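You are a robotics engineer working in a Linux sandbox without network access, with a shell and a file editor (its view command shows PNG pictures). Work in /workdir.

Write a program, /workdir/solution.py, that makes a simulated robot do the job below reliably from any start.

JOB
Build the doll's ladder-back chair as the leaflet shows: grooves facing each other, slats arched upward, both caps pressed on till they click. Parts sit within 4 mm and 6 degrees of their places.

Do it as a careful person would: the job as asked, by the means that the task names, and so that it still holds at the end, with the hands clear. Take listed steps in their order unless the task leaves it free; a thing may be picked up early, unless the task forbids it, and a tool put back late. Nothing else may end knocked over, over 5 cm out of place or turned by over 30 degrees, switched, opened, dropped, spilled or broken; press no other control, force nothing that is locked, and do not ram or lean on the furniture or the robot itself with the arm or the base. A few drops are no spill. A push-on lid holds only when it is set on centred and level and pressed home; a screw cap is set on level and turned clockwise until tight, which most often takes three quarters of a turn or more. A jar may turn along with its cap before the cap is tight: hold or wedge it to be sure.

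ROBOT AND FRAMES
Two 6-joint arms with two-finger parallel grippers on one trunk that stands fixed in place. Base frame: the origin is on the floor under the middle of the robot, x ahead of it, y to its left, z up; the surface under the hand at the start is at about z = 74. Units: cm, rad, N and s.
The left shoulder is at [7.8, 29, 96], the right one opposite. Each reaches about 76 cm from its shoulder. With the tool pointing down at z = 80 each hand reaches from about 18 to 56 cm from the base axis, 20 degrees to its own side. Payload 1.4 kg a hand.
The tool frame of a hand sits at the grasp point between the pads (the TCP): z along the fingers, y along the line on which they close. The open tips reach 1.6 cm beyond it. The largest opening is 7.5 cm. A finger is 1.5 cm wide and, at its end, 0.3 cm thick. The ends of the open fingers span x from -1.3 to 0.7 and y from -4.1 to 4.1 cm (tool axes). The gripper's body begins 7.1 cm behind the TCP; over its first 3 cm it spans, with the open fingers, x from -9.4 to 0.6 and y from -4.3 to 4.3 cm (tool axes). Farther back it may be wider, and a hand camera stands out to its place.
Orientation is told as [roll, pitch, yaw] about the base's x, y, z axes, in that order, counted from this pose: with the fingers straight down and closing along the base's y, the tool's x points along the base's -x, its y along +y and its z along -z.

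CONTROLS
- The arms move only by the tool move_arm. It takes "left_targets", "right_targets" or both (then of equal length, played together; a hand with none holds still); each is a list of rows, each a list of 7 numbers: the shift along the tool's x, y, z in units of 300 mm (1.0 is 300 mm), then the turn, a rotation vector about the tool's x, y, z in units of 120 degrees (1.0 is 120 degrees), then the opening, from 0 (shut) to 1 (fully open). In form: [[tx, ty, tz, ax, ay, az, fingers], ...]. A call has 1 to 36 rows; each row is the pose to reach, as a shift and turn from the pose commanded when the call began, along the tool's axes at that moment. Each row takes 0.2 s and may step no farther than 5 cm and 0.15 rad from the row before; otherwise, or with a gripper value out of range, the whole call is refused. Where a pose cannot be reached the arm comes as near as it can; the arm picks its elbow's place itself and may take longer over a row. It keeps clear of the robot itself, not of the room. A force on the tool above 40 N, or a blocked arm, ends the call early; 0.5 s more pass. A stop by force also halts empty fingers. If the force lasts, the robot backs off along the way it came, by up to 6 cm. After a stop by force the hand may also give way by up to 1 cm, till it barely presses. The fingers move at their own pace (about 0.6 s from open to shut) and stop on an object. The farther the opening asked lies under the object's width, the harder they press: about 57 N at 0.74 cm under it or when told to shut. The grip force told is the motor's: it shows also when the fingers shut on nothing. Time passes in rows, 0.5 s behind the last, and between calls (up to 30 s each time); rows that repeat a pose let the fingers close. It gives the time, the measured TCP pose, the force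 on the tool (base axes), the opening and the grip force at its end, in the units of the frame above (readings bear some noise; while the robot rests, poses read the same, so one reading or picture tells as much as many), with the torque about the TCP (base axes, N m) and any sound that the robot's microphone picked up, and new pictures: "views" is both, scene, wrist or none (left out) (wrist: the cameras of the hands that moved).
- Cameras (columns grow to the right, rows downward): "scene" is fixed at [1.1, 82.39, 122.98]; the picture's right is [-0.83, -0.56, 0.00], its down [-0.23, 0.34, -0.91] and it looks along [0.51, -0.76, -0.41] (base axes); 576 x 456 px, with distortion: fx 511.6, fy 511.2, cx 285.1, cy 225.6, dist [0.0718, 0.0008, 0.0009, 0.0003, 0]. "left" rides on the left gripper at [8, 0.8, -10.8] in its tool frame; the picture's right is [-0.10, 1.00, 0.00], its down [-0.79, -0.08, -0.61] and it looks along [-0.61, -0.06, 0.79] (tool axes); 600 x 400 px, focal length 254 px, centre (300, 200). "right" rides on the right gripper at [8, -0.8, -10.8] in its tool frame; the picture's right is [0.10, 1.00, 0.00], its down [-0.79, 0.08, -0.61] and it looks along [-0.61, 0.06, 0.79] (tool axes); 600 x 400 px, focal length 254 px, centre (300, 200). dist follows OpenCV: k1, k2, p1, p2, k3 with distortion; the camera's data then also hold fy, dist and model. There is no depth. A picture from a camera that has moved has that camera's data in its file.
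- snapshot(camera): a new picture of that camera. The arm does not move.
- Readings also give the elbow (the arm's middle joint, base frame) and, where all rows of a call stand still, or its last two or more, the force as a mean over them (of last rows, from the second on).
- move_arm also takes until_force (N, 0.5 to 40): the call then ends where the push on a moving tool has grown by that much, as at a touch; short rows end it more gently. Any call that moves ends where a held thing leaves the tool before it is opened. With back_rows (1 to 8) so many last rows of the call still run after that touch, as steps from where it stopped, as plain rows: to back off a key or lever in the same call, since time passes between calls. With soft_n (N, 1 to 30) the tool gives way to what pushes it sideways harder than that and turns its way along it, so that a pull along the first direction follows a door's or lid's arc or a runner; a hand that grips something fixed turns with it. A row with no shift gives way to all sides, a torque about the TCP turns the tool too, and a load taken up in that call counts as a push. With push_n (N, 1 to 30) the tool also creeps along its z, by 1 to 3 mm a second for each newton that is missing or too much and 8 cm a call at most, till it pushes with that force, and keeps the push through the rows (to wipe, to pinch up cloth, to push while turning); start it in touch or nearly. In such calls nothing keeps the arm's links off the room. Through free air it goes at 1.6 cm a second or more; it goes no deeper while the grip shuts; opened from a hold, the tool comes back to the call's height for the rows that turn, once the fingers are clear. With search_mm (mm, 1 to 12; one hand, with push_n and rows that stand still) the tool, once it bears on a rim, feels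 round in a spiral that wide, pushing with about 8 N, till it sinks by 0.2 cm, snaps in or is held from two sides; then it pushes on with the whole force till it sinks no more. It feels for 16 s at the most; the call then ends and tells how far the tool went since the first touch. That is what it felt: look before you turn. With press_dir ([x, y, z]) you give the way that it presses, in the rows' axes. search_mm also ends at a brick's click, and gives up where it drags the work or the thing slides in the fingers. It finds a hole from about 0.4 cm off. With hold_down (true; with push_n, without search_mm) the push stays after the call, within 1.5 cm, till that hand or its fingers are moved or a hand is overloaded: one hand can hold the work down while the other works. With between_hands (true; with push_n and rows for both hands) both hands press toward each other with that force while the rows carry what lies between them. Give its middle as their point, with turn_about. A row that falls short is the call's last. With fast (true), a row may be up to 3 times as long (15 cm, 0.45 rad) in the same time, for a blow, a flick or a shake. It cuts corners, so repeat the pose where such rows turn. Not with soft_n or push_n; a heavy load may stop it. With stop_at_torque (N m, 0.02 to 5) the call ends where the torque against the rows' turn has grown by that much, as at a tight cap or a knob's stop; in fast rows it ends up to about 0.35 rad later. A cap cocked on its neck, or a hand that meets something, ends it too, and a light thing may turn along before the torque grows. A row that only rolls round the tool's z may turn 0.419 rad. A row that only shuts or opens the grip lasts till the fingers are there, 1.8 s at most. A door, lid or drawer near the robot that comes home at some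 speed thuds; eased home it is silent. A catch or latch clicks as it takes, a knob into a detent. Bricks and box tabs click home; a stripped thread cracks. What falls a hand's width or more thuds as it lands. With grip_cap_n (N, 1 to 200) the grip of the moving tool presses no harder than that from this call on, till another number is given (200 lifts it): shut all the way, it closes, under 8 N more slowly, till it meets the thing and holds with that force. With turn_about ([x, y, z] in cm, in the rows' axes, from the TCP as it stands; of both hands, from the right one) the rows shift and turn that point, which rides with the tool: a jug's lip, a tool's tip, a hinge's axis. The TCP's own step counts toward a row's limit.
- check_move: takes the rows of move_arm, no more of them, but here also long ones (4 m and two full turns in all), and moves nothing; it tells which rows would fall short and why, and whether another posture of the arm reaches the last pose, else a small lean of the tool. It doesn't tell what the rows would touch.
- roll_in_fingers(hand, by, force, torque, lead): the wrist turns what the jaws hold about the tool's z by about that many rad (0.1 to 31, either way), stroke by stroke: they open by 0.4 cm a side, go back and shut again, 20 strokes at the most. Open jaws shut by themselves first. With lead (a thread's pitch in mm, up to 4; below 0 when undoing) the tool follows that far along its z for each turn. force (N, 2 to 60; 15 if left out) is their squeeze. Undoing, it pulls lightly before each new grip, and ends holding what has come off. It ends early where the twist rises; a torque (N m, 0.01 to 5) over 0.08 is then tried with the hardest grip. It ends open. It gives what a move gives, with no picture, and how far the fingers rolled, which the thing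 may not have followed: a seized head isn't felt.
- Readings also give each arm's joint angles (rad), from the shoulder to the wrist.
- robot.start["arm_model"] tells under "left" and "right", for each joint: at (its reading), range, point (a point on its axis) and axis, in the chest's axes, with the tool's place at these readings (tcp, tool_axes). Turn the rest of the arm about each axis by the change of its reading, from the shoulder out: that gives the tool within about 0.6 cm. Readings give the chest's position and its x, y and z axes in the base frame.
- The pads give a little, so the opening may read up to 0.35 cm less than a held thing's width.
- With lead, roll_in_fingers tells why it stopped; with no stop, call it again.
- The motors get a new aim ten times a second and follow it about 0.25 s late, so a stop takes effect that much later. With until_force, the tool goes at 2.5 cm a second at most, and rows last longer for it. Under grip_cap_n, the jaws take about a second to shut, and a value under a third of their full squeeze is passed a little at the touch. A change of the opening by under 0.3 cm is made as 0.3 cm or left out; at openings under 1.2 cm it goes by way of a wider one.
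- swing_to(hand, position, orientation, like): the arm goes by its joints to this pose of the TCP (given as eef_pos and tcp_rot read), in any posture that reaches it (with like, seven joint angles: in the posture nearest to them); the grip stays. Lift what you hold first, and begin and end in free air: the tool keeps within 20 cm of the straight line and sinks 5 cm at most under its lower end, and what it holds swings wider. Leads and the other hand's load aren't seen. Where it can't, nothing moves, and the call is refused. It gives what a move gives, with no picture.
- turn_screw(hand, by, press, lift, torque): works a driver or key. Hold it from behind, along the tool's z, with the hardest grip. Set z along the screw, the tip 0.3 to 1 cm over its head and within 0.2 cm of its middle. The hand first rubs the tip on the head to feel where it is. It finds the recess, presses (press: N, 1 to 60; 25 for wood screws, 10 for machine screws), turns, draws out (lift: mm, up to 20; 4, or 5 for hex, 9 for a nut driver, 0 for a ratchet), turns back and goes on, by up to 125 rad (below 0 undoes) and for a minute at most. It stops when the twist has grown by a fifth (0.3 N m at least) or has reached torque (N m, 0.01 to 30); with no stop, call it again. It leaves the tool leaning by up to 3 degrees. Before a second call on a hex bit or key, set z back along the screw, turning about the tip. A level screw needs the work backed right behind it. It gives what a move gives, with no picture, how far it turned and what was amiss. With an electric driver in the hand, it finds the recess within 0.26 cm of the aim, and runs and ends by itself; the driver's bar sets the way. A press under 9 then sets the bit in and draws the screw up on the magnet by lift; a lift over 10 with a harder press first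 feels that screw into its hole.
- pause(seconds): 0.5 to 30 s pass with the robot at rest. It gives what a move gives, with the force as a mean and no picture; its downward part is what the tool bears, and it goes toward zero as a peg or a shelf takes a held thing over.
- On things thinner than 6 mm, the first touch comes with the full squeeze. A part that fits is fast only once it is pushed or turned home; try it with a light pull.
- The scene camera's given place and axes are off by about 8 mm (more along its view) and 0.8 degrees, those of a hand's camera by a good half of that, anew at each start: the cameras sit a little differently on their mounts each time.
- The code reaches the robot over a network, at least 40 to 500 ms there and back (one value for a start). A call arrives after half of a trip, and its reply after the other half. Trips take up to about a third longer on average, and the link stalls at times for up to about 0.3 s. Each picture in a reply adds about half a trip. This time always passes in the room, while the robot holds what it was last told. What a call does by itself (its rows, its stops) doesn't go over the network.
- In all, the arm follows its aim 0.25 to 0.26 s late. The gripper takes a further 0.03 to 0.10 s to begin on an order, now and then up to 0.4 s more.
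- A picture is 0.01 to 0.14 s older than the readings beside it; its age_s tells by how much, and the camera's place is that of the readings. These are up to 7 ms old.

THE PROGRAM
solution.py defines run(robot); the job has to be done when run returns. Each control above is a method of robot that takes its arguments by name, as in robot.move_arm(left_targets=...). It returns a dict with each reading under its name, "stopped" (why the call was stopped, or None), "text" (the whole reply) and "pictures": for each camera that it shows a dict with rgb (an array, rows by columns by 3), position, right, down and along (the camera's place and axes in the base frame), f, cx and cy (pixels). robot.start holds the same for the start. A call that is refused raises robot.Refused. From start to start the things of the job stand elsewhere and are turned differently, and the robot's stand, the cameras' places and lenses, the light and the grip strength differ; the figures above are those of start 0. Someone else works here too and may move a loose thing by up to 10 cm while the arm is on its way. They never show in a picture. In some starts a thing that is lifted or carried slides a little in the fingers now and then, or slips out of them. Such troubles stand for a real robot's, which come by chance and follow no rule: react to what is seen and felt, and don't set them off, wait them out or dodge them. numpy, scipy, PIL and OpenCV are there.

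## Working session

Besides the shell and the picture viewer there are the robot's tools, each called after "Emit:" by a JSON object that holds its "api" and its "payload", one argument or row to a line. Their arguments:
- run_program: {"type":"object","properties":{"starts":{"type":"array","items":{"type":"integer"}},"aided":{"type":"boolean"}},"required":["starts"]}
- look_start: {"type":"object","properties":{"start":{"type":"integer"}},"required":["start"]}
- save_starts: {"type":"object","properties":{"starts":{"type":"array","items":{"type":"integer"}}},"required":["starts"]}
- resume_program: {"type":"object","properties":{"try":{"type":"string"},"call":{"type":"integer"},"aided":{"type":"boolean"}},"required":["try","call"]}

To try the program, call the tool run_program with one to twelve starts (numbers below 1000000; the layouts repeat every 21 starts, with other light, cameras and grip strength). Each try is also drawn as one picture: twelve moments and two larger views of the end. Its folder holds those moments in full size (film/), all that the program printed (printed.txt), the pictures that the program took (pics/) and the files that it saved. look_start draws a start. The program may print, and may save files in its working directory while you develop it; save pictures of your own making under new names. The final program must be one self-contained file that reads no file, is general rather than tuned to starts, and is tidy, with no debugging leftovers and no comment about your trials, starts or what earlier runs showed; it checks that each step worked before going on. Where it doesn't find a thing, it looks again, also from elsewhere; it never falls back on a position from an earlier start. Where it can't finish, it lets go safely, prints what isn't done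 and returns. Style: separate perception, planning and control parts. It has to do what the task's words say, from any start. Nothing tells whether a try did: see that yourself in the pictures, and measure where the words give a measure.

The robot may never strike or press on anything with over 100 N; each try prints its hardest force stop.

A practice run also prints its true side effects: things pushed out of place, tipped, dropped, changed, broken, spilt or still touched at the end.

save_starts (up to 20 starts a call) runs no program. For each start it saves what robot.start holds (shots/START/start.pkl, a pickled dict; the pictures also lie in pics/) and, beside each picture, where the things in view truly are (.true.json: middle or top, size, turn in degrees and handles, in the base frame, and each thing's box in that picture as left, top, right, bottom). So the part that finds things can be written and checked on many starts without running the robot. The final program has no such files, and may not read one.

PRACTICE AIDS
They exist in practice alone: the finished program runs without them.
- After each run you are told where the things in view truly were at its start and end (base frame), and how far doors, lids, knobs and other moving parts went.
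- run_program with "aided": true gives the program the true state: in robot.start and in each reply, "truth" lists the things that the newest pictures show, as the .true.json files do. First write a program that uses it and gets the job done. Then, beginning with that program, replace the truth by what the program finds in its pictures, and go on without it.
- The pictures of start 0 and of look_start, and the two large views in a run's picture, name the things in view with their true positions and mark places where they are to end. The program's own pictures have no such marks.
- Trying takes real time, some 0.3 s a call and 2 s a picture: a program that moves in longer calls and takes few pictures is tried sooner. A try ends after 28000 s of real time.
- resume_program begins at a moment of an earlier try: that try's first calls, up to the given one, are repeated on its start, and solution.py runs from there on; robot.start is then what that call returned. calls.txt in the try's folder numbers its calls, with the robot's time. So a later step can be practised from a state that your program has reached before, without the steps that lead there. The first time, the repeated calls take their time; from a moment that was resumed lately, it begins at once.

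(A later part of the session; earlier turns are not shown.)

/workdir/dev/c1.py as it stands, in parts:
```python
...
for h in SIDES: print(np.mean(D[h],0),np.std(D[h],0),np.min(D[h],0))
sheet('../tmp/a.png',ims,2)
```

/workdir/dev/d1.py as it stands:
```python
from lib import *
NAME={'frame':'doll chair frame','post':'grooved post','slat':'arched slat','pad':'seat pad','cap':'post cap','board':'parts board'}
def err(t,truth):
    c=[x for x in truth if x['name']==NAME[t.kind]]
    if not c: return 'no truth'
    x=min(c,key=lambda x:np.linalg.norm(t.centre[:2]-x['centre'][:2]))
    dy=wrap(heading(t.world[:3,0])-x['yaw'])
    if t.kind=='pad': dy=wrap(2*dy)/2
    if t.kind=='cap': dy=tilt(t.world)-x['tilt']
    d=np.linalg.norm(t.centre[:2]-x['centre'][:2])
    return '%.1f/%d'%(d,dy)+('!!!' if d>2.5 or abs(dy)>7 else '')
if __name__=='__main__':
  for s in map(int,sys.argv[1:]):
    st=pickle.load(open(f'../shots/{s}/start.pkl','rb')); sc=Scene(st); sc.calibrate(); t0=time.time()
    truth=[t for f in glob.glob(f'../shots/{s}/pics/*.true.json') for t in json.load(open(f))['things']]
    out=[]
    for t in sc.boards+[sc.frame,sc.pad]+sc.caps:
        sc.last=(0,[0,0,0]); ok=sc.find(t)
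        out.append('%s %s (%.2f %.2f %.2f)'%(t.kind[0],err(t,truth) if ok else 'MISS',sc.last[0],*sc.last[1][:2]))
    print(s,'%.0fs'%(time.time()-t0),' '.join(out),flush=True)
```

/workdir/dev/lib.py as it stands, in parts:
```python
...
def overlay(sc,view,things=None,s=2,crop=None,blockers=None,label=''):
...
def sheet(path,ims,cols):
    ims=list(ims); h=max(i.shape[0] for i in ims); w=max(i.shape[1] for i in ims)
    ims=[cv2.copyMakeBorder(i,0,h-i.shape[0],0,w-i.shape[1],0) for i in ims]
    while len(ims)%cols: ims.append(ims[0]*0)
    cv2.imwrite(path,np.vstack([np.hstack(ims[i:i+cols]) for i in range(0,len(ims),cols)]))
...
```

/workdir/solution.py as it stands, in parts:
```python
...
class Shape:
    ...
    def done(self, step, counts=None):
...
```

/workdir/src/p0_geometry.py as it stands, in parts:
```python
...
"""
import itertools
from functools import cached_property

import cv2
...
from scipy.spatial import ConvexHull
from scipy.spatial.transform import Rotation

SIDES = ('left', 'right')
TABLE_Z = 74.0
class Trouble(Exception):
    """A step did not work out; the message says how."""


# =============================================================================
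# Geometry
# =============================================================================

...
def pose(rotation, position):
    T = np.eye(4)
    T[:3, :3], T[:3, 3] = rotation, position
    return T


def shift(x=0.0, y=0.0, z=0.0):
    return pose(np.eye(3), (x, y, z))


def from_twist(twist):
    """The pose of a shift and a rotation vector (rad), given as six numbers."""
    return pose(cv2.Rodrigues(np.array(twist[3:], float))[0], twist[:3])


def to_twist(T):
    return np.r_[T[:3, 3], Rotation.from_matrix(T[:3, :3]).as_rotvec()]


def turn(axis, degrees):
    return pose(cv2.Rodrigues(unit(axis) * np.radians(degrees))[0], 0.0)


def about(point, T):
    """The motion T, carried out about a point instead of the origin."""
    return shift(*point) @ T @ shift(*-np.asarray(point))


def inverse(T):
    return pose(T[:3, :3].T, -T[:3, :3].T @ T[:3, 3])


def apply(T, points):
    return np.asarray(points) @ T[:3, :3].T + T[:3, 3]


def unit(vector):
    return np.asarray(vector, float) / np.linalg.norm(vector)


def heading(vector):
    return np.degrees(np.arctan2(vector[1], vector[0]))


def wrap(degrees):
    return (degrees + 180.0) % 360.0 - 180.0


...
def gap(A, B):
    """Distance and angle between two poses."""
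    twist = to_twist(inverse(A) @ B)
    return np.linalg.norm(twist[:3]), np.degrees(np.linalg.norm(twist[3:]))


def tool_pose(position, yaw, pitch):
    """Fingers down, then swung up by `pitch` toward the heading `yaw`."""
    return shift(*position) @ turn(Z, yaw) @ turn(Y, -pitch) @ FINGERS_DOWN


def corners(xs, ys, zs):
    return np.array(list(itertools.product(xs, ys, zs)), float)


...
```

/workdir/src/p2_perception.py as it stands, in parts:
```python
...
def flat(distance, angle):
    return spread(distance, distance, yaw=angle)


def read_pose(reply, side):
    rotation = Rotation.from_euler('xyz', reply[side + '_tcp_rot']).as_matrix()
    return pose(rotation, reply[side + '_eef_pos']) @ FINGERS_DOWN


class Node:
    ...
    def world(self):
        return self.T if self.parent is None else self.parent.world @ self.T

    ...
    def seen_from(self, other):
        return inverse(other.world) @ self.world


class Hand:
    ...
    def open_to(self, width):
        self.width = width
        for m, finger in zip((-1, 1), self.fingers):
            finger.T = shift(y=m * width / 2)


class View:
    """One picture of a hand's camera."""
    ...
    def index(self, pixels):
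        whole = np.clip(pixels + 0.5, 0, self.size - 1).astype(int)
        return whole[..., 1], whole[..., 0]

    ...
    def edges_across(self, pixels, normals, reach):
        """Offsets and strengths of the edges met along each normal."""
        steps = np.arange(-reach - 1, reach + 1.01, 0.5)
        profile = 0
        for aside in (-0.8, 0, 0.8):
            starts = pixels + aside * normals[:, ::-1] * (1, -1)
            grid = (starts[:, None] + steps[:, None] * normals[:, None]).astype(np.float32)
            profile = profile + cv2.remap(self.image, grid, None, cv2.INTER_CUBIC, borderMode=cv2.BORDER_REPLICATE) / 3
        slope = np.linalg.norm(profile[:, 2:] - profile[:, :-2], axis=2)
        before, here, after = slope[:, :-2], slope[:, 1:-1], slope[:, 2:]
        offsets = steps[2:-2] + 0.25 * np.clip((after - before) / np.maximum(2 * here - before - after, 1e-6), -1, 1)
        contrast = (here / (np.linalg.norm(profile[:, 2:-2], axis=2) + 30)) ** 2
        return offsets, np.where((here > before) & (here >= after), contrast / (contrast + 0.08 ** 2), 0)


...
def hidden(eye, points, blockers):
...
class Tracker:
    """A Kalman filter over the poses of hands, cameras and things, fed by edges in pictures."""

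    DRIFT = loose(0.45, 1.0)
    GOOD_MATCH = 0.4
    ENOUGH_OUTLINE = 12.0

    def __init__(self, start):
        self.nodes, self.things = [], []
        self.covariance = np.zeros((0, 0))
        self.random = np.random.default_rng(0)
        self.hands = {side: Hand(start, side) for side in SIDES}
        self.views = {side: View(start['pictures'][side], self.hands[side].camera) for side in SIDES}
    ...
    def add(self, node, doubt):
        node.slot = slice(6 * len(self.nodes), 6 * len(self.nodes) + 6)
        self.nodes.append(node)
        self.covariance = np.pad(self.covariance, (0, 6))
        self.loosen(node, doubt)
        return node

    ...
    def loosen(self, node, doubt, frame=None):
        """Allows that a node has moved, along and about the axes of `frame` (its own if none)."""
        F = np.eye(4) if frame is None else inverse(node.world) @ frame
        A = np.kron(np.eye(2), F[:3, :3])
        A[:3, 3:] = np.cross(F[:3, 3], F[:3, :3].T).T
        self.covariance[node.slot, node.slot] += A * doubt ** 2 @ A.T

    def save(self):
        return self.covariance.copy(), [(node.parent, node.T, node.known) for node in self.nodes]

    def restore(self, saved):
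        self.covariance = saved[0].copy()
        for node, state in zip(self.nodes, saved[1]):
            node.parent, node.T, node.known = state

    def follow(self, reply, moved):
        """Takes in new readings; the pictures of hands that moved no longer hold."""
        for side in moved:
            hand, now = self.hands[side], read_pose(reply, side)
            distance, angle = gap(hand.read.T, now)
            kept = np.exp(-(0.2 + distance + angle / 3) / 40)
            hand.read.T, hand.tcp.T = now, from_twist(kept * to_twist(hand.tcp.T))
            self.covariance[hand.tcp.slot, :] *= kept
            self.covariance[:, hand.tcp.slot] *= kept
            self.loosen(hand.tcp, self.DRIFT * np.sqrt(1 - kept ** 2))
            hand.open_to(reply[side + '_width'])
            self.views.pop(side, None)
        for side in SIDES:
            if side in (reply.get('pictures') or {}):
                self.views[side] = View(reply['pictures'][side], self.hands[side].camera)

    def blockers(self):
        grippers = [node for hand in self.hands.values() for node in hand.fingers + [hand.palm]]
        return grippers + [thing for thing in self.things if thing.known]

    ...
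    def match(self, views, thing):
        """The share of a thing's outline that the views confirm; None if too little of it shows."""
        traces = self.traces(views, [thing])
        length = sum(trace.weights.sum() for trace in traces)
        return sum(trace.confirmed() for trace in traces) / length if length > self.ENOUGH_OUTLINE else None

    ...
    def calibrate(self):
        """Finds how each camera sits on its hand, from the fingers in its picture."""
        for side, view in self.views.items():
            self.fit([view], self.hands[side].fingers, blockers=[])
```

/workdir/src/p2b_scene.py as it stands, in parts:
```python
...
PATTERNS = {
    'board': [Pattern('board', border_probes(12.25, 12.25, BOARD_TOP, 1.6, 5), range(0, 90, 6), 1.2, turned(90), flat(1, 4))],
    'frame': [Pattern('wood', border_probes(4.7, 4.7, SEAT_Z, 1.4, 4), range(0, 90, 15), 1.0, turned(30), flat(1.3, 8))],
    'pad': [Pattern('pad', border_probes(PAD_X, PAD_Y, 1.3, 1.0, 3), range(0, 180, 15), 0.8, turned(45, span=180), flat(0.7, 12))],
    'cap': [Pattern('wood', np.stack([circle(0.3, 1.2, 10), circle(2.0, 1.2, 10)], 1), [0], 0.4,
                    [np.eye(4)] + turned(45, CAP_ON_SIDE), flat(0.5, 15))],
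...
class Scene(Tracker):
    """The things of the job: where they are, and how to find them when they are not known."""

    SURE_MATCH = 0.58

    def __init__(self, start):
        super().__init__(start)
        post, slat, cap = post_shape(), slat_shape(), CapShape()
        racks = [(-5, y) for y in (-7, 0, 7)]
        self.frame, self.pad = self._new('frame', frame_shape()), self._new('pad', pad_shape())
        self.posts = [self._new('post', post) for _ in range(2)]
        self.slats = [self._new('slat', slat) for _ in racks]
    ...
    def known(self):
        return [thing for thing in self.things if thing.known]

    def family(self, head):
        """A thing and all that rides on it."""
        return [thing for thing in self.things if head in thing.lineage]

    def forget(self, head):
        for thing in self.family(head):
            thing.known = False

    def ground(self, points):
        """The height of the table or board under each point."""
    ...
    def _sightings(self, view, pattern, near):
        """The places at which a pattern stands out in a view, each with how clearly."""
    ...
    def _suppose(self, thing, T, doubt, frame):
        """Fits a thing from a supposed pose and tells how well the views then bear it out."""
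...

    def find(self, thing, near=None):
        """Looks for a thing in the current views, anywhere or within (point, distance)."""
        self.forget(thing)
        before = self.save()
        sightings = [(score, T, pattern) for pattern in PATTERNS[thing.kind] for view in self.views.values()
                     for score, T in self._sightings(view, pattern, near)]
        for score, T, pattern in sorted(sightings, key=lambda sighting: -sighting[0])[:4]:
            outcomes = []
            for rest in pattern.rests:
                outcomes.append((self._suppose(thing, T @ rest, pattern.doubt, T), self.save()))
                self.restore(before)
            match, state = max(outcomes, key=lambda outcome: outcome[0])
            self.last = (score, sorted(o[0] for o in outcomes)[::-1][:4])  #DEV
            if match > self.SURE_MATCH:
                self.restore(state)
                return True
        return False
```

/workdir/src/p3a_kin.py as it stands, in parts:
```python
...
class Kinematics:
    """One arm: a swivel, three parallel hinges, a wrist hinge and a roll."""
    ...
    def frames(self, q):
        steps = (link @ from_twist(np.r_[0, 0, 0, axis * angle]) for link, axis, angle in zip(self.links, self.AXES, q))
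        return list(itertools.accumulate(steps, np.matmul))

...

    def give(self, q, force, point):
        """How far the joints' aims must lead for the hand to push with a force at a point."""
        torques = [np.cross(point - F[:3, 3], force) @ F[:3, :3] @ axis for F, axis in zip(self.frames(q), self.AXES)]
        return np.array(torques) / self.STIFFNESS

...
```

```bash
cd /workdir/src && python - <<'E'
s=open('p2_perception.py').read()
a=s.index('    def follow(self'); b=s.index('    def blockers')
s=s[:a]+'''    def follow(self, reply, moved):
        """Takes in the readings after a hand has moved; older pictures no longer hold."""
        self.views = {}
        for side, hand in self.hands.items():
            now = read_pose(reply, side)
            distance, angle = gap(hand.read.T, now)
            kept = np.exp(-(0.2 * (side == moved) + distance + angle / 3) / 40)
            hand.read.T, hand.tcp.T = now, from_twist(kept * to_twist(hand.tcp.T))
            self.covariance[hand.tcp.slot, :] *= kept
            self.covariance[:, hand.tcp.slot] *= kept
            self.loosen(hand.tcp, self.DRIFT * np.sqrt(1 - kept ** 2))
            hand.open_to(reply[side + '_width'])

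    def see(self, side, picture):
        self.views[side] = View(picture, self.hands[side].camera)

'''+s[b:]
a=s.index('        profile = 0\n'); b=s.index('        before, here, after')
s=s[:a]+'''        lanes = []
        for aside in (-1, 0, 1):
            starts = pixels + aside * normals[:, ::-1] * (1, -1)
            grid = (starts[:, None] + steps[:, None] * normals[:, None]).astype(np.float32)
            lanes.append(cv2.remap(self.image, grid, None, cv2.INTER_CUBIC, borderMode=cv2.BORDER_REPLICATE))
        profile = sum(lanes) / 3
        slope = np.linalg.norm(profile[:, 2:] - profile[:, :-2], axis=2)
        askew = np.linalg.norm(lanes[2] - lanes[0], axis=2)[:, 2:-2] / 2
'''+s[b:]
s=s.replace("return offsets, np.where((here > before) & (here >= after), contrast / (contrast + 0.08 ** 2), 0)",
"is_edge = (here > before) & (here >= after) & (askew < 0.45 * here)\n        return offsets, np.where(is_edge, contrast / (contrast + 0.08 ** 2), 0)")
open('p2_perception.py','w').write(s)
s=open('p0_geometry.py').read()
s=s.replace("import itertools\n","import itertools\nfrom collections import namedtuple\n")
s+='''

def raised(T, height):
    return shift(z=height) @ T


def between(A, B, share):
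    return A @ from_twist(share * to_twist(inverse(A) @ B))
'''
open('p0_geometry.py','w').write(s)
E
cat > p3b_planner.py <<'E'


# The tool's pose in the part's frame, the width held, the opening beforehand, and how much it is disliked.
Grasp = namedtuple('Grasp', 'T width opening cost')


def tips_at(point, yaw, pitch):
    """The tool's pose with the lowest corner of the fingertips at the height of a point, and centred over it."""
    return tool_pose(np.add(point, 0.6 * abs(np.sin(np.radians(pitch))) * Z), yaw, pitch) @ shift(z=-1.6)


def grasps_for(kind):
    if kind == 'frame':
        rims = [((m * 4.43, -0.7), 90, 1.15, 0) for m in (-1, 1)] + [((0, -3.97), 0, 0.8, 0), ((0, 3.26), 0, 2.22, 0)]
        return [Grasp(tips_at((*spot, RECESS_Z + 0.06), yaw + flip, pitch), width, width + 2.2, cost + abs(pitch - 8) / 20)
                for spot, yaw, width, cost in rims for flip in (0, 180) for pitch in (8, 20, 32)]
    if kind == 'post':
        return [Grasp(tool_pose((0, 0, 11.6), yaw, pitch), 1.5, 4.2, abs(pitch - 42) / 20 + (yaw != 180))
                for yaw in (0, 90, 180, 270) for pitch in (32, 42, 52)]
    if kind == 'slat':
        return [Grasp(turn(Z, flip) @ tips_at((0.5, 0, 1.8), 0, pitch), 0.4, 2.6, pitch / 20)
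                for flip in (0, 180) for pitch in (15, 22, 29, 36, 43)]
    if kind == 'cap':
        return [Grasp(tool_pose((0, 0, BALL_Z), yaw, pitch) @ shift(x=0.15, z=-0.6), 1.85, 4.0, abs(pitch - 25) / 20)
                for yaw in range(0, 360, 20) for pitch in (15, 25, 35, 45)]
    return [Grasp(tips_at((0, 0, 0.75), flip, pitch), 5.5, 7.5, abs(pitch) / 20)
            for flip in (0, 180) for pitch in (-20, -10, 0, 10, 20, 30)]


def socket_pose(m):
    """A post's place in the frame, on the side m of the chair."""
    return shift(m * SOCKET_X, SOCKET_Y, SEAT_Z - TENON) @ turn(Z, 90 + 90 * m)


class Planner:
    """Chooses places, grasps, viewpoints and paths that are in reach and clear of things."""

    ROOM_TO_WORK, ROOM_TO_PASS = 1.0, 2.6

    def __init__(self, start, scene):
        self.scene = scene
        self.arms = {side: Kinematics(start, side) for side in SIDES}

    def as_read(self, side, tcp):
        """What the readings will say when the tool truly is at a pose."""
        hand = self.scene.hands[side]
        return tcp @ hand.read.seen_from(hand.tcp)

    def slack(self, side, *poses):
        return min(self.arms[side].slack(self.as_read(side, tcp)) for tcp in poses) - 0.05

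    def forearm(self, side, tcp):
        """Points on the arm's middle line, from the elbow to the wrist."""
        arm = self.arms[side]
        elbow, hinge, wrist = (F[:3, 3] for F in arm.frames(arm.joints(tcp))[2:5])
        return np.vstack([np.linspace(elbow, hinge, 8), np.linspace(hinge, wrist, 3)])

    def obstacles(self, side, with_other_hand=True):
        """Points on all that a hand could run into, and the extra berth that each one gets."""
        hand, other = self.scene.hands[side], self.scene.hands[other_side(side)]
        groups = [(apply(thing.world, thing.shape.skin), 0.0) for thing in self.scene.known() if hand.tcp not in thing.lineage]
        if with_other_hand:
            groups += [(apply(node.world, node.shape.skin), 2.0) for node in other.fingers + [other.palm]]
            groups.append((self.forearm(other_side(side), other.tcp.world), 6.0))
        return np.vstack([points for points, _ in groups]), np.concatenate([np.full(len(p), berth) for p, berth in groups])

    def clearance(self, side, tcp, obstacles, width=None, loaded=False):
        """The room round a hand at a pose. Fingers and their load need 1 cm less, which is credited to them."""
        hand, (points, berths) = self.scene.hands[side], obstacles
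        width = hand.width if width is None else width
        bodies = [(tcp, hand.palm.shape, 0.0)]
        bodies += [(tcp @ shift(y=m * width / 2), finger.shape, 1.0) for m, finger in zip((-1, 1), hand.fingers)]
        if loaded:
            bodies += [(tcp @ thing.seen_from(hand.tcp), thing.shape, 1.0) for thing in self.scene.family(hand.tcp)]
        room = (cdist(self.forearm(side, tcp), points) - berths).min() - 4.5
        for T, shape, credit in bodies:
            vertices, local = apply(T, shape.vertices), apply(inverse(T), points)
            room = min(room, credit + (vertices[:, 2] - self.scene.ground(vertices)).min())
            near = np.linalg.norm(local - shape.centre, axis=1) < shape.radius + berths + 4
            if near.any():
                room = min(room, credit + (shape.distance(local[near]) - berths[near]).min())
        return min(room, 4.0)

    def _through(self, side, stops):
        """Closely spaced poses along straight lines in joint space."""
        arm, poses = self.arms[side], []
        error = inverse(self.as_read(side, np.eye(4)))
        joints = [arm.joints(self.as_read(side, stop)) for stop in stops]
        joints[1:-1] = [arm.within_range(q) for q in joints[1:-1]]
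        for a, b in zip(joints, joints[1:]):
            distance, angle = gap(arm.tcp(a), arm.tcp(b))
            count = int(np.ceil(max(distance / 2.2, angle / 5.5, np.abs(b - a).max() / 0.12)))
            poses += [arm.tcp(q) @ error for q in np.linspace(a, b, count + 1)[1:]]
        return poses or [stops[-1]]

    def path(self, side, goal, width=None):
        """Poses that take a hand and its load to a goal, over or round what is in the way."""
        hand, obstacles = self.scene.hands[side], self.obstacles(side)
        start, width = hand.tcp.world, max(hand.width, width or 0.0)
        ends = [(T[:3, 3], self.clearance(side, T, obstacles, width, True)) for T in (start, goal)]

        def shortfall(T):
            needed = min([self.ROOM_TO_PASS] + [room - 0.4 + 0.1 * np.linalg.norm(T[:3, 3] - at) for at, room in ends])
            return needed - self.clearance(side, T, obstacles, width, True)

        def drawn_back(T, level, back):
            inward = unit(np.r_[self.arms[side].base[:2] - T[:2, 3], 0])
            return shift(*(back * inward + max(0.0, level - T[2, 3]) * Z)) @ T

        low, high = sorted([start[2, 3], goal[2, 3]])
        routes = [[start, goal]]
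        for level, back in itertools.product([low + 4, low + 9] + list(np.arange(high, 117, 4)), (0, 7, 14)):
            tops = [drawn_back(T, level, back) for T in (start, goal)]
            routes += [[start, *tops, goal], [start, raised(start, 3), *tops, raised(goal, 3), goal]][:1 + bool(back)]
        routes.sort(key=lambda stops: sum(gap(a, b)[0] for a, b in zip(stops, stops[1:])))
        best, least = None, 1.0
        for stops in routes:
            poses, worst = self._through(side, stops), 0.0
            for T in poses:
                worst = max(worst, shortfall(T))
                if worst >= least:
                    break
            else:
                best, least = poses, worst
                if worst == 0:
                    break
        if best is None:
            raise Trouble(f'the {side} hand has no free way')
        return best

    def lookout(self, side, number=0):
        """Poses high over a hand's own side from which it overlooks the table; the first is its resting place."""
        x, y, z, yaw, pitch = [(28, 26, 104, -8, 16), (30, 17, 103, -22, 0), (32, 38, 102, 12, 8), (37, 22, 103, 15, 26)][number]
        m = 1 if side == 'left' else -1
        return tool_pose((x, m * y, z), m * yaw, pitch)

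    def viewpoint(self, side, points, elevation, across=None):
        """A pose from which a shut hand's camera sees the points, as square to the heading `across` as may be."""
        hand, target = self.scene.hands[side], np.mean(points, 0)
        obstacles, outward = self.obstacles(side), self.arms[side].outward(target)
        blockers = [node for node in self.scene.blockers() if node.parent is not hand.tcp]
        options = []
        for bearing, dip, distance, aside in itertools.product(
                outward + np.arange(-75, 76, 12.5), elevation + np.array([-10, 0, 12]), (16, 19, 22, 26), (-30, 0, 30)):
            eye = target - distance * (turn(Z, bearing) @ turn(Y, dip))[:3, 0]
            tcp = tool_pose(eye, bearing + aside, (60 if aside else 78) - dip) @ shift(*-hand.camera.T[:3, 3])
            cost = distance + abs(dip - elevation) / 5 + abs(bearing + aside - outward) / 25 + gap(tcp, hand.tcp.world)[0] / 20
            options.append((cost + (0 if across is None else 14 * abs(np.cos(np.radians(bearing - across)))), eye, tcp))
        best, least = None, np.inf
        for cost, eye, tcp in sorted(options, key=lambda option: option[0]):
            if cost < least and self.slack(side, tcp) > 0.05 and eye[0] > 17:
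                cost += 25 * hidden(eye, points, blockers).mean()
                if cost < least and self.clearance(side, tcp, obstacles, 0.0) > 3.2:
                    best, least = tcp, cost
        return self.lookout(side) if best is None else best

    def site(self):
        """A free spot between the boards where both arms can work on the chair, its seat toward the robot."""
        spots = corners(np.arange(33, 45, 0.5), np.arange(-14, 14.1, 0.5), [TABLE_Z])
        cost = np.hypot(spots[:, 0] - 35.5, spots[:, 1] - 1) / 2
        for thing in self.scene.known():
            if self.scene.frame not in thing.lineage:
                room = thing.shape.distance(apply(inverse(thing.world), spots + 0.5 * Z))
                cost += 6 * np.maximum(0, 8.5 - room) + (thing.kind != 'board') * 0.5 * np.maximum(0, 13 - room)
        return shift(*spots[cost.argmin()]) @ turn(Z, -90)

    def pick_cost(self, side, part, grasp, obstacles):
        """How awkward it is to take a part so; infinite if it can't be done."""
        tcp = part.world @ grasp.T
        slack = self.slack(side, tcp, raised(tcp, 5))
        room = self.clearance(side, tcp, obstacles, grasp.opening) if slack > 0 else 0.0
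        if room < self.ROOM_TO_WORK - 0.1:
            return np.inf
        room_above = self.clearance(side, raised(tcp, 2.5), obstacles, grasp.opening)
        return grasp.cost + self.strain(side, tcp, slack) + 2 * max(0, 2.2 - room_above)

    def strain(self, side, tcp, slack):
        """Grows as a pose nears the joints' ends, lies far out or leans out of the arm's plane."""
        arm = self.arms[side]
        return 0.1 / (slack + 0.03) + np.linalg.norm(tcp[:2, 3] - arm.base[:2]) / 15 + abs(arm.joints(tcp)[4])

    def transfer(self, part, places, sides=SIDES):
        """The best hand, grasp and one of the places, to take a part there."""
        options = []
        for side in sides:
            obstacles = self.obstacles(side, False)
            for grasp in grasps_for(part.kind):
                cost = self.pick_cost(side, part, grasp, obstacles)
                for number, place in enumerate(places if cost < np.inf else ()):
                    tcp = place @ grasp.T
                    slack = self.slack(side, tcp, raised(tcp, 5))
                    if slack > 0:
                        options.append((cost + 2 * self.strain(side, tcp, slack), side, grasp, number, obstacles))
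        for cost, side, grasp, number, obstacles in sorted(options, key=lambda option: option[0]):
            if self.clearance(side, places[number] @ grasp.T, obstacles, grasp.width + 0.8) > self.ROOM_TO_WORK:
                return side, grasp, number
        return None

    @staticmethod
    def slide(start, spot, angle, share=1.0):
        """A thing's pose on its level way to a spot while it turns by an angle."""
        return shift(*share * (spot - start[:3, 3])) @ about(start[:3, 3], turn(Z, share * angle)) @ start

    def shove(self, part, goal):
        """The hand, grasp and turn that bring a part to a goal's spot, turned as far toward the goal as one grasp can."""
        wanted, options = wrap(heading(goal[:3, 0]) - heading(part.world[:3, 0])), []
        for side in SIDES:
            obstacles = self.obstacles(side, False)
            for grasp in grasps_for(part.kind):
                cost = self.pick_cost(side, part, grasp, obstacles)
                for whole in (wanted, wanted - np.copysign(360, wanted)) if cost < np.inf else ():
                    for angle in np.linspace(whole, 0, 2 + int(abs(whole) / 15)):
                        way = [self.slide(part.world, goal[:3, 3], angle, share) @ grasp.T for share in (1, 0.8, 0.6, 0.4, 0.2)]
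                        if all(self.slack(side, tcp, raised(tcp, 5)) > 0 for tcp in way) \
                                and self.clearance(side, raised(way[0], 1), obstacles, grasp.opening) > 0.9:
                            left_over = abs(whole - angle)
                            options.append((cost + 5 * (left_over > 0) + left_over / 20, side, grasp, angle))
                            break
        return min(options, key=lambda option: option[0])[1:] if options else None
E
python - <<'E'
s=open('p3a_kin.py').read()
s=s.replace('''    def give(self''','''    def within_range(self, q):
        return np.clip(q, np.maximum(self.low + 0.06, [-9, -9, 0.4, -9, -9, -9]), self.high - 0.06)

    def give(self''')
open('p3a_kin.py','w').write(s)
s=open('p0_geometry.py').read()
s=s.replace("from scipy.spatial.transform","from scipy.spatial.distance import cdist\nfrom scipy.spatial.transform")
s=s.replace('''says how."""
''','''says how."""


def other_side(side):
    return SIDES[1 - SIDES.index(side)]
''')
open('p0_geometry.py','w').write(s)
E
cat > p4_control.py <<'E'


# =============================================================================
# Control
# =============================================================================

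class Arm:
    """Drives one soft-jointed arm. Goals are true poses of the tool, as the scene estimates them."""

    WIDEST = 7.5
    RUN_UP = np.array([0.018, 0.028, 0.02, 0.025, 0.022, 0.025])

    def __init__(self, robot, side, planner):
        self.robot, self.side, self.planner = robot, side, planner
        self.scene, self.model = planner.scene, planner.arms[side]
        self.hand = self.scene.hands[side]
        self.reply = robot.start
        self.aim = self.hand.read.T         # the commanded pose
        self.opening = self.WIDEST          # the commanded opening
        self.lead = np.zeros(6)             # how far the joints' aims lie ahead of where they come to rest

    @property
    def tcp(self):
        return self.hand.tcp.world

    @property
    def force(self):
        return np.array(self.reply.get(self.side + '_mean force', self.reply[self.side + '_contact_force']))

    def _play(self, aims, openings=None, **options):
        """Runs through commanded poses, one each 0.2 s unless a step is too long for that."""
        rows, last = [], self.aim
        for aim, opening in zip(aims, [self.opening] * len(aims) if openings is None else openings):
            distance, angle = gap(last, aim)
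            count = int(max(distance / 4.5, angle / 8)) + 1
            rows += [(between(last, aim, (k + 1) / count), opening) for k in range(count)]
            last = aim
        while rows:
            batch = list(itertools.takewhile(lambda row: gap(self.aim, row[0])[1] < 115, rows[:36]))
            rows = rows[len(batch):]
            units = np.repeat([30, np.radians(120)], 3)
            targets = [np.r_[to_twist(inverse(self.aim) @ aim) / units, opening / self.WIDEST].tolist() for aim, opening in batch]
            self.reply = self.robot.move_arm(**{self.side + '_targets': targets}, **options)
            self.scene.follow(self.reply, self.side)
            self.aim, self.opening = batch[-1]
            if self.reply['stopped'] or 'out of reach' in self.reply['text']:
                self.aim = self.hand.read.T
                raise Trouble(f"the {self.side} arm stopped: {self.reply['stopped'] or 'out of reach'}")

    def _joints_for(self, tcp):
        return self.model.joints(self.planner.as_read(self.side, tcp)) + self.lead

    def _aims(self, joints):
        return [self.model.tcp(np.clip(q, self.model.low + 0.015, self.model.high - 0.015)) for q in joints]

    def follow(self, poses, opening=None):
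        self.opening = self.opening if opening is None else opening
        self._play(self._aims([self._joints_for(T) for T in poses + poses[-1:]]))

    def travel(self, goal, opening=None):
        """Goes to a goal on a path that is clear."""
        self.follow(self.planner.path(self.side, goal, opening), opening)

    def glide(self, goal, step=0.5):
        """Goes straight to a goal."""
        start, end = self.model.joints(self.aim), self._joints_for(goal)
        distance, angle = gap(self.aim, self.model.tcp(end))
        shares = np.linspace(0, 1, int(max(distance, angle / 3) / step) + 2)[1:]
        line = [self.model.joints(between(self.model.tcp(start), self.model.tcp(end), share)) for share in shares]
        self._play(self._aims(line + [end]))

    def settle(self, goal, trust=1.0):
        """Comes down on a goal with every joint from the same side as ever, so that friction and play repeat.

        What the joints then still trail by is learnt, as far as `trust` says.
        """
        end = self._joints_for(goal)
        above = self._joints_for(raised(goal, 1.0)) - end
        sense = np.where(np.abs(above) > 1e-3, np.sign(above), 1)
        sense[4] = -1
        run_up = sense * np.maximum(np.abs(above), self.RUN_UP)
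        top = self.model.tcp(end + run_up)
        way_up = [between(self.aim, top, share) for share in np.linspace(0, 1, int(gap(self.aim, top)[0]) + 2)[1:]]
        self._play(self._aims([self.model.joints(T) for T in way_up] + [end + k * run_up for k in (1, 0.7, 0.4, 0.2, 0.07, 0, 0)]))
        self.lead += trust * (self.model.joints(self.aim) - self.model.joints(self.hand.read.T) - self.lead)

    def press(self, goal, force, point):
        """Leans on what the tool touches at a goal, so that it pushes with about a force at a point."""
        start, end = self.model.joints(self.aim), self._joints_for(goal)
        end = end + self.model.give(end, force, point)
        self._play(self._aims(list(np.linspace(start, end, int(np.abs(end - start).max() / 0.02) + 2)[1:]) + [end] * 2))

    def grip(self, force=200):
        """Shuts the fingers slowly."""
        openings = list(np.arange(self.opening - 0.45, 0.4, -0.45)) + [0.0] * 3
        self._play([self.aim] * len(openings), openings, grip_cap_n=force)

    def open(self, opening):
        self._play([self.aim] * 2, [opening] * 2)

    def snapshot(self):
        self.scene.see(self.side, self.robot.snapshot(camera=self.side)['pictures'][self.side])
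E
cat > p5_job.py <<'E'


# =============================================================================
# The job
# =============================================================================

class Builder:
    def __init__(self, robot):
        self.scene = Scene(robot.start)
        self.planner = Planner(robot.start, self.scene)
        self.arms = {side: Arm(robot, side, self.planner) for side in SIDES}
E
cat > ../dev/x_survey.py <<'E'
def main(robot):
    b=Builder(robot); b.scene.calibrate()
    for k in (0,1):
        for a in b.arms.values(): a.travel(b.planner.lookout(a.side,k),0.0)
        for a in b.arms.values(): a.snapshot()
E
cat > ../dev/wrap.py <<'E'


# ---- development wrapper
import pickle, time, traceback, re, os
np.set_printoptions(precision=2, suppress=True, linewidth=200)
def tw(T):
    t=to_twist(T); t[3:]=np.degrees(t[3:]); return t
def dump_state(b):
    sc=b.scene; idx=lambda n: None if n is None else (sc.nodes.index(n) if n in sc.nodes else 'keep')
    return dict(cov=sc.covariance.astype(np.float64), nodes=[(idx(n.parent),n.T,n.known) for n in sc.nodes],
        hands={h:(x.read.T,x.width) for h,x in sc.hands.items()}, arms={h:(a.aim,a.opening,a.lead.copy()) for h,a in b.arms.items()},
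        extra={k:v for k,v in vars(b).items() if isinstance(v,(int,float,np.ndarray))}, done=[sc.nodes.index(n) for n in getattr(b,'done',[])])
def load_state(b,s):
    sc=b.scene; sc.covariance=s['cov'].copy(); sc.views={}
    for n,(p,T,k) in zip(sc.nodes,s['nodes']):
        if p!='keep': n.parent=None if p is None else sc.nodes[p]
        n.T,n.known=T,k
    for h,(T,w) in s['hands'].items(): sc.hands[h].read.T=T; sc.hands[h].open_to(w)
    for h,(aim,o,l) in s['arms'].items(): b.arms[h].aim,b.arms[h].opening,b.arms[h].lead=aim,o,l.copy()
    vars(b).update(s['extra']); b.done=[sc.nodes[i] for i in s['done']]
class Rec:
    def __init__(self,robot):
        self.robot=robot; self.start=robot.start; self.Refused=robot.Refused; self.log=[dict(name='start',r=robot.start,state=None)]; self.b=None
    def __getattr__(self,name):
        def f(**kw):
            if self.b: self.log[-1]['state']=dump_state(self.b)
            r=getattr(self.robot,name)(**kw)
            self.log.append(dict(name=name,kw=kw,r=r,state=None,stack=[x.name for x in traceback.extract_stack() if x.filename==f.__code__.co_filename][1:-1]))
            odd=[x for x in r['text'].split('\n') if not re.match(r'(time_s|left_|right_|chest|taken|stops so far|\w+ joints allow|truth)',x)]
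            if odd: print('   [%d]'%(len(self.log)-1),' | '.join(odd)[:300])
            return r
        return f
REC=None
def DBG(*a): print('[%d]'%(len(REC.log)-1 if REC else 0),*[round(x,2) if isinstance(x,float) else x for x in a])
_init=Builder.__init__
def _init2(self,robot):
    _init(self,robot); robot.b=self
Builder.__init__=_init2
def resumed(robot,run,call):
    log=pickle.load(open(f'/workdir/runs/{run}/log.pkl','rb')); now=robot.start
    robot.start=log[0]['r']; b=Builder(robot); load_state(b,log[call]['state']); robot.log=log[:call+1]
    for l in robot.log[1:]: l['r'].pop('pictures',0)
    return b
_run=globals().get('run')
def run(robot):
    global REC
    REC=Rec(robot); t0=time.time()
    try: (globals().get('main') or _run)(REC)
    except Exception: traceback.print_exc(); print(traceback.format_exc()[-900:])
    finally:
        if REC.b: REC.log[-1]['state']=dump_state(REC.b)
        pickle.dump(REC.log,open('log.pkl','wb')); print('calls',len(REC.log),'pics',sum(l['name']=='snapshot' for l in REC.log),'wall %.0f cpu %.0f'%(time.time()-t0,time.process_time()))
E
cat > ../dev/build.sh <<'E'
#!/bin/bash
# build.sh            -> clean;  build.sh dev [experiment] -> with recorder
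cd /workdir
if [ "$1" = dev ]; then cat src/p*.py dev/wrap.py $2 > solution.py; else cat src/p*.py | grep -v '#DEV' | grep -v '^ *DBG(' > solution.py; fi
python -m py_compile solution.py && wc -l solution.py
E
chmod +x ../dev/build.sh; ../dev/build.sh dev dev/x_survey.py; df -h /workdir | tail -1
```

```text
1285 solution.py
/dev/vda        252G  1.8G   80G   3% /
```

Emit:
{"api": "run_program", "payload": {
  "starts": [2,3],
  "aided": true
}}

```text
start 2: the program ran to its end; ended at 9 s after 8 calls; force stops 0; side effects: none; picture: runs/008_start2/film.png
truly, at the start (base frame, cm): doll chair frame middle [54.8, -4.0, 78.2], turned -132.0 degrees; grooved post middle [55.6, 25.7, 82.6], turned -175.0 degrees; grooved post middle [57.4, -22.3, 82.6], turned 176.0 degrees; arched slat middle [41.8, 35.6, 76.6], turned -85.0 degrees; arched slat middle [48.8, 36.2, 76.6], turned -85.0 degrees; arched slat middle [55.7, 36.7, 76.6], turned -85.0 degrees; seat pad middle [53.2, -37.1, 75.7], turned 151.0 degrees; post cap middle [43.8, 42.2, 76.0], turned 157.0 degrees; post cap middle [42.7, -28.7, 76.0], turned 58.0 degrees; parts board middle [51.0, -27.9, 75.3], turned -94.0 degrees; parts board middle [49.2, 31.2, 75.3], turned -85.0 degrees
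truly, at the end (base frame, cm): doll chair frame middle [54.8, -4.0, 78.2], turned -132.0 degrees; grooved post middle [55.6, 25.7, 82.6], turned -175.0 degrees; grooved post middle [57.4, -22.3, 82.6], turned 176.0 degrees; arched slat middle [41.8, 35.6, 76.6], turned -85.0 degrees; arched slat middle [48.8, 36.2, 76.6], turned -85.0 degrees; arched slat middle [55.7, 36.7, 76.6], turned -85.0 degrees; seat pad middle [53.2, -37.1, 75.7], turned 151.0 degrees; post cap middle [43.8, 42.2, 76.0], turned 157.0 degrees; post cap middle [42.7, -28.7, 76.0], turned 58.0 degrees; parts board middle [51.0, -27.9, 75.3], turned -94.0 degrees; parts board middle [49.2, 31.2, 75.3], turned -85.0 degrees
calls 9 pics 4 wall 18 cpu 1

start 3: the program ran to its end; ended at 10 s after 8 calls; force stops 0; side effects: none; picture: runs/008_start3/film.png
truly, at the start (base frame, cm): doll chair frame middle [57.1, 4.9, 78.2], turned 105.0 degrees; grooved post middle [51.6, 31.4, 82.6], turned -171.0 degrees; grooved post middle [54.7, -13.9, 82.6], turned 176.0 degrees; arched slat middle [37.0, 40.2, 76.6], turned -81.0 degrees; arched slat middle [43.9, 41.3, 76.6], turned -81.0 degrees; arched slat middle [50.8, 42.5, 76.6], turned -81.0 degrees; seat pad middle [43.1, -26.8, 75.7], turned 120.0 degrees; post cap middle [29.2, 46.8, 74.9], turned 91.0 degrees; post cap middle [42.4, -9.1, 76.0], turned 174.0 degrees; parts board middle [48.3, -19.5, 75.3], turned -94.0 degrees; parts board middle [44.7, 36.4, 75.3], turned -81.0 degrees
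truly, at the end (base frame, cm): doll chair frame middle [57.1, 4.9, 78.2], turned 105.0 degrees; grooved post middle [51.6, 31.4, 82.6], turned -171.0 degrees; grooved post middle [54.7, -13.9, 82.6], turned 176.0 degrees; arched slat middle [37.0, 40.2, 76.6], turned -81.0 degrees; arched slat middle [43.9, 41.3, 76.6], turned -81.0 degrees; arched slat middle [50.8, 42.5, 76.6], turned -81.0 degrees; seat pad middle [43.1, -26.8, 75.7], turned 120.0 degrees; post cap middle [29.2, 46.8, 74.9], turned 91.0 degrees; post cap middle [42.4, -9.1, 76.0], turned 174.0 degrees; parts board middle [48.3, -19.5, 75.3], turned -94.0 degrees; parts board middle [44.7, 36.4, 75.3], turned -81.0 degrees
calls 9 pics 4 wall 19 cpu 1
```

```bash
cd /workdir/dev && cat >> lib.py <<'E'
_src=open('/workdir/dev/wrap.py').read()
exec(_src[_src.index('def dump_state'):_src.index('class Rec')])
def DBG(*a): print(*[round(x,2) if isinstance(x,float) else x for x in a])
class Dummy:
    def __init__(s,start): s.start=start
def load(run): return pickle.load(open(glob.glob(f'/workdir/runs/{run}/log.pkl')[0],'rb'))
def at(log,i,views=True,state=None):
    """the builder as it was after call i, with the pictures that were current then"""
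    b=Builder(Dummy(log[0]['r'])); load_state(b,log[i if state is None else state]['state'])
    while views and log[i]['name']=='snapshot':
        for h,p in log[i]['r']['pictures'].items():
            if h not in b.scene.views: b.scene.see(h,p)
        i-=1
    return b
E
cat > d2.py <<'E'
from d1 import *
ims=[]
for run in sys.argv[1:]:
    log=load(run)
    for i in (4,8):
        sc=at(log,i).scene; truth=log[0]['r']['truth']; out=[]; t0=time.time()
        for t in sc.boards+[sc.frame,sc.pad]+sc.caps:
            sc.last=(0,[0,0,0]); ok=sc.find(t)
            out.append('%s %s (%.2f %.2f %.2f)'%(t.kind[0],err(t,truth) if ok else 'MISS',sc.last[0],*sc.last[1][:2]))
        print(run,'%.0fs'%(time.time()-t0),' '.join(out),flush=True)
        ims+=[overlay(sc,sc.views[h],s=1) for h in SIDES]
sheet('../tmp/a.png',[i[60:] for i in ims[:2]+ims[4:]],2)
E
export OMP_NUM_THREADS=1 OPENBLAS_NUM_THREADS=1; python d2.py 008_start2 008_start3
```

```text
008_start2 33s b MISS (0.65 0.57 0.15) b 1.2/-92!!! (0.86 0.59 0.25) f MISS (0.57 0.51 0.51) p MISS (0.73 0.25 0.15) c MISS (1.00 0.33 0.32) c MISS (1.00 0.34 0.33)
008_start2 24s b 0.9/0 (0.89 0.60 0.16) b 0.2/0 (1.00 0.68 0.23) f MISS (0.49 0.24 0.24) p 0.2/1 (1.00 0.61 0.34) c 0.1/0 (1.00 0.70 0.42) c 0.9/0 (0.99 0.64 0.40)
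008_start3 15s b 0.6/0 (0.90 0.63 0.14) b 0.7/0 (0.99 0.63 0.20) f 0.9/0 (0.72 0.62 0.46) p 0.9/0 (0.92 0.64 0.36) c 0.9/0 (1.00 0.71 0.44) c MISS (0.86 0.33 0.32)
008_start3 23s b 1.6/2 (0.85 0.62 0.16) b 0.2/1 (1.00 0.69 0.20) f MISS (0.47 0.16 0.16) p 0.4/1 (0.96 0.63 0.35) c 0.2/0 (1.00 0.68 0.38) c MISS (0.85 0.30 0.30)
```

View /workdir/tmp/a.png

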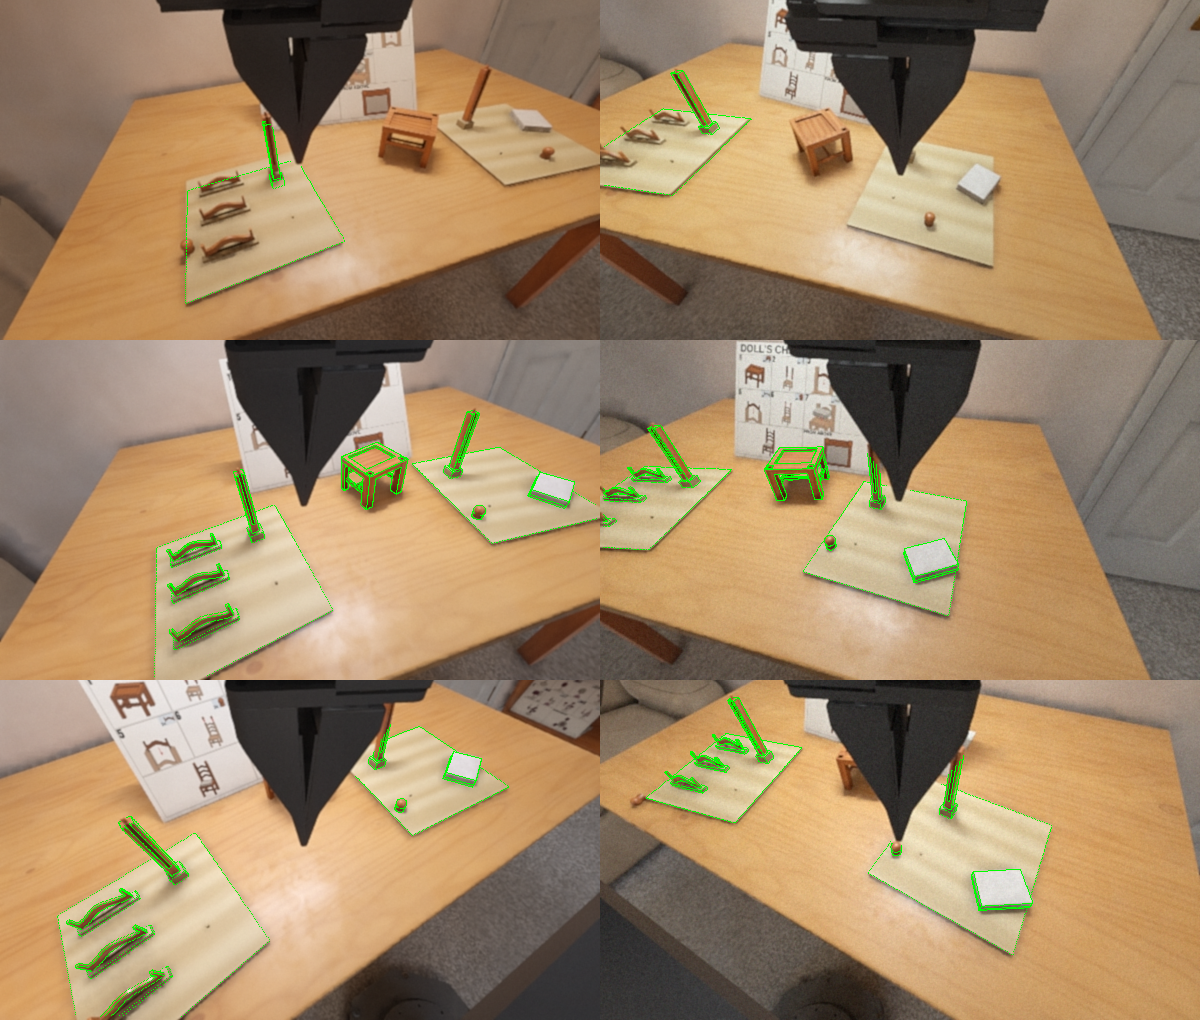

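```bash
cd /workdir/src && python - <<'E'
s=open('p2b_scene.py').read()
a=s.index('    def find(self')
s=s[:a]+'''    def _best_rest(self, thing, T, pattern):
        """Tries each way of resting at a place. Gives the best one's match, its place and the scene's state."""
        before, outcomes = self.save(), []
        for rest in pattern.rests:
            outcomes.append((self._suppose(thing, T @ rest, pattern.doubt, T), thing.world @ inverse(rest), self.save()))
            self.restore(before)
        self.last = (self.last[0], sorted(o[0] for o in outcomes)[::-1][:4])  #DEV
        return max(outcomes, key=lambda outcome: outcome[0])

    def find(self, thing, near=None):
        """Looks for a thing in the current views, anywhere or within (point, distance)."""
        self.forget(thing)
        sightings = [(score, T, pattern) for pattern in PATTERNS[thing.kind] for view in self.views.values()
                     for score, T in self._sightings(view, pattern, near)]
        if thing.kind == 'board':
            sightings = [sighting for sighting in sightings if sighting[1][2, 3] == TABLE_Z]
        for score, T, pattern in sorted(sightings, key=lambda sighting: -sighting[0])[:4]:
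            self.last = (score, None)  #DEV
            best = self._best_rest(thing, T, pattern)
            if best[0] > self.GOOD_MATCH / 2:
                best = max(best, self._best_rest(thing, best[1], pattern), key=lambda outcome: outcome[0])
            if best[0] > self.SURE_MATCH:
                self.restore(best[2])
                return True
        return False
'''
s=s.replace('SURE_MATCH = 0.58','SURE_MATCH = 0.48').replace('flat(1.3, 8)','flat(1.6, 9)')
open('p2b_scene.py','w').write(s)
s=open('p2_perception.py').read()
s=s.replace('GOOD_MATCH = 0.4','GOOD_MATCH = 0.33').replace('askew < 0.45 * here','askew < 0.55 * here')
open('p2_perception.py','w').write(s)
s=open('p3b_planner.py').read()
s=s.replace("[(28, 26, 104, -8, 16), (30, 17, 103, -22, 0), (32, 38, 102, 12, 8), (37, 22, 103, 15, 26)]","[(28, 26, 104, -6, 13), (30, 38, 102, 14, 0), (30, 17, 103, 5, 0), (37, 22, 103, 15, 26)]")
open('p3b_planner.py','w').write(s)
E
cd ../dev; export OMP_NUM_THREADS=1 OPENBLAS_NUM_THREADS=1; (python d1.py $(seq 0 10) > ../tmp/o1 2>&1 & python d1.py $(seq 11 20) > ../tmp/o2 2>&1; wait); cat ../tmp/o1 ../tmp/o2 | sed 's/0\././g'
```

```text
0 25s b .5/0 (.97 .72 .14) b .4/0 (1.00 .80 .23) f .3/0 (.89 .73 .73) p .3/0 (1.00 .72 .42) c .5/0 (1.00 .78 .43) c .5/0 (1.00 .73 .58)
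1 23s b .7/0 (.89 .72 .27) b .1/0 (.90 .74 .72) f .4/0 (.64 .74 .62) p .1/0 (.99 .73 .55) c .8/0 (1.00 .76 .47) c .2/0 (1.00 .81 .65)
2 33s b .5/0 (.83 .61 .12) b .3/0 (.82 .62 .58) f .2/-1 (.93 .68 .59) p MISS (.62 .45 .43) c .2/0 (1.00 .64 .61) c .2/0 (1.00 .75 .65)
3 16s b .2/0 (.85 .58 .13) b .4/0 (.88 .70 .53) f .6/-179!!! (.66 .53 .50) p .6/1 (.97 .60 .48) c .4/0 (1.00 .71 .61) c .6/0 (1.00 .52 .47)
4 24s b .8/-1 (.91 .61 .09) b .5/0 (.68 .79 .75) f .6/0 (.79 .67 .67) p .4/0 (.86 .77 .51) c 28.2/86!!! (.90 .51 .45) c 4.6/86!!! (.87 .63 .60)
5 34s b .1/0 (.87 .67 .14) b .0/0 (.90 .68 .54) f .1/0 (.85 .60 .44) p .2/0 (.95 .63 .41) c .1/0 (1.00 .68 .50) c MISS (.96 .38 .37)
6 21s b .8/0 (.88 .72 .16) b .8/-1 (.91 .77 .23) f .6/0 (.95 .77 .77) p 1.0/-1 (1.00 .72 .72) c 18.3/0!!! (1.00 .49 .43) c 19.9/86!!! (1.00 .52 .50)
7 20s b .7/0 (.82 .77 .16) b .5/0 (.83 .54 .45) f .3/0 (.73 .72 .72) p .3/0 (1.00 .75 .74) c .3/0 (1.00 .83 .73) c 17.4/85!!! (.74 .53 .46)
8 26s b .9/0 (.81 .67 .14) b .6/0 (.88 .75 .62) f .9/1 (.89 .72 .58) p .9/0 (1.00 .75 .62) c 1.5/0 (1.00 .76 .53) c .4/0 (1.00 .73 .55)
9 46s b .1/0 (.94 .65 .16) b MISS (.46 .21 .18) f .1/0 (.66 .72 .72) p .4/0 (.99 .62 .60) c .0/0 (1.00 .76 .64) c .2/0 (1.00 .74 .64)
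10 27s b .1/0 (.87 .63 .19) b .1/0 (.86 .73 .60) f .1/0 (.84 .68 .50) p .2/0 (.99 .65 .48) c .2/0 (1.00 .76 .48) c 23.0/85!!! (1.00 .52 .50)
11 21s b .4/0 (.92 .67 .21) b .3/0 (.81 .49 .33) f .1/0 (.74 .71 .71) p .1/0 (.99 .70 .45) c .5/0 (1.00 .73 .52) c .1/0 (1.00 .81 .61)
12 26s b .1/0 (.92 .60 .15) b .5/0 (.95 .77 .33) f .2/0 (.81 .63 .50) p .7/0 (.90 .54 .30) c .3/0 (1.00 .70 .56) c .7/0 (1.00 .73 .47)
13 40s b .6/0 (.89 .71 .25) b .7/0 (.90 .73 .58) f .9/0 (.67 .71 .57) p .9/0 (.99 .68 .44) c .7/0 (1.00 .71 .46) c MISS (.91 .42 .42)
14 29s b .4/0 (.89 .70 .21) b .3/0 (.89 .79 .29) f .5/-1 (.85 .74 .62) p .4/0 (1.00 .76 .76) c 29.3/85!!! (1.00 .52 .43) c .6/0 (1.00 .74 .54)
15 25s b .4/0 (1.00 .76 .23) b .1/0 (.92 .81 .24) f .1/0 (.82 .74 .74) p .1/0 (.99 .74 .50) c .1/0 (1.00 .79 .53) c 4.4/85!!! (.89 .60 .52)
16 31s b .3/0 (.94 .79 .20) b .1/0 (.93 .79 .29) f .1/0 (.77 .76 .67) p .3/0 (.95 .77 .47) c .3/0 (1.00 .83 .51) c .6/0 (.98 .79 .72)
17 32s b .2/0 (.91 .70 .20) b .3/0 (.93 .79 .59) f .4/0 (.89 .70 .69) p .6/0 (.66 .62 .55) c .3/0 (1.00 .74 .49) c .4/0 (1.00 .75 .49)
18 35s b 1.0/1 (.86 .65 .17) b .9/0 (.94 .70 .20) f .7/1 (.75 .65 .54) p .8/1 (.98 .66 .43) c .6/0 (1.00 .72 .40) c .6/0 (1.00 .74 .43)
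19 27s b .2/0 (.99 .71 .15) b .3/0 (.92 .73 .23) f .4/0 (.72 .64 .64) p .1/0 (1.00 .72 .72) c .6/0 (1.00 .69 .57) c .3/0 (1.00 .70 .40)
20 25s b .8/-1 (.83 .59 .17) b .4/0 (.90 .68 .54) f .5/0 (.76 .65 .48) p .4/0 (.97 .66 .52) c .9/0 (1.00 .60 .47) c .5/0 (1.00 .68 .58)
```

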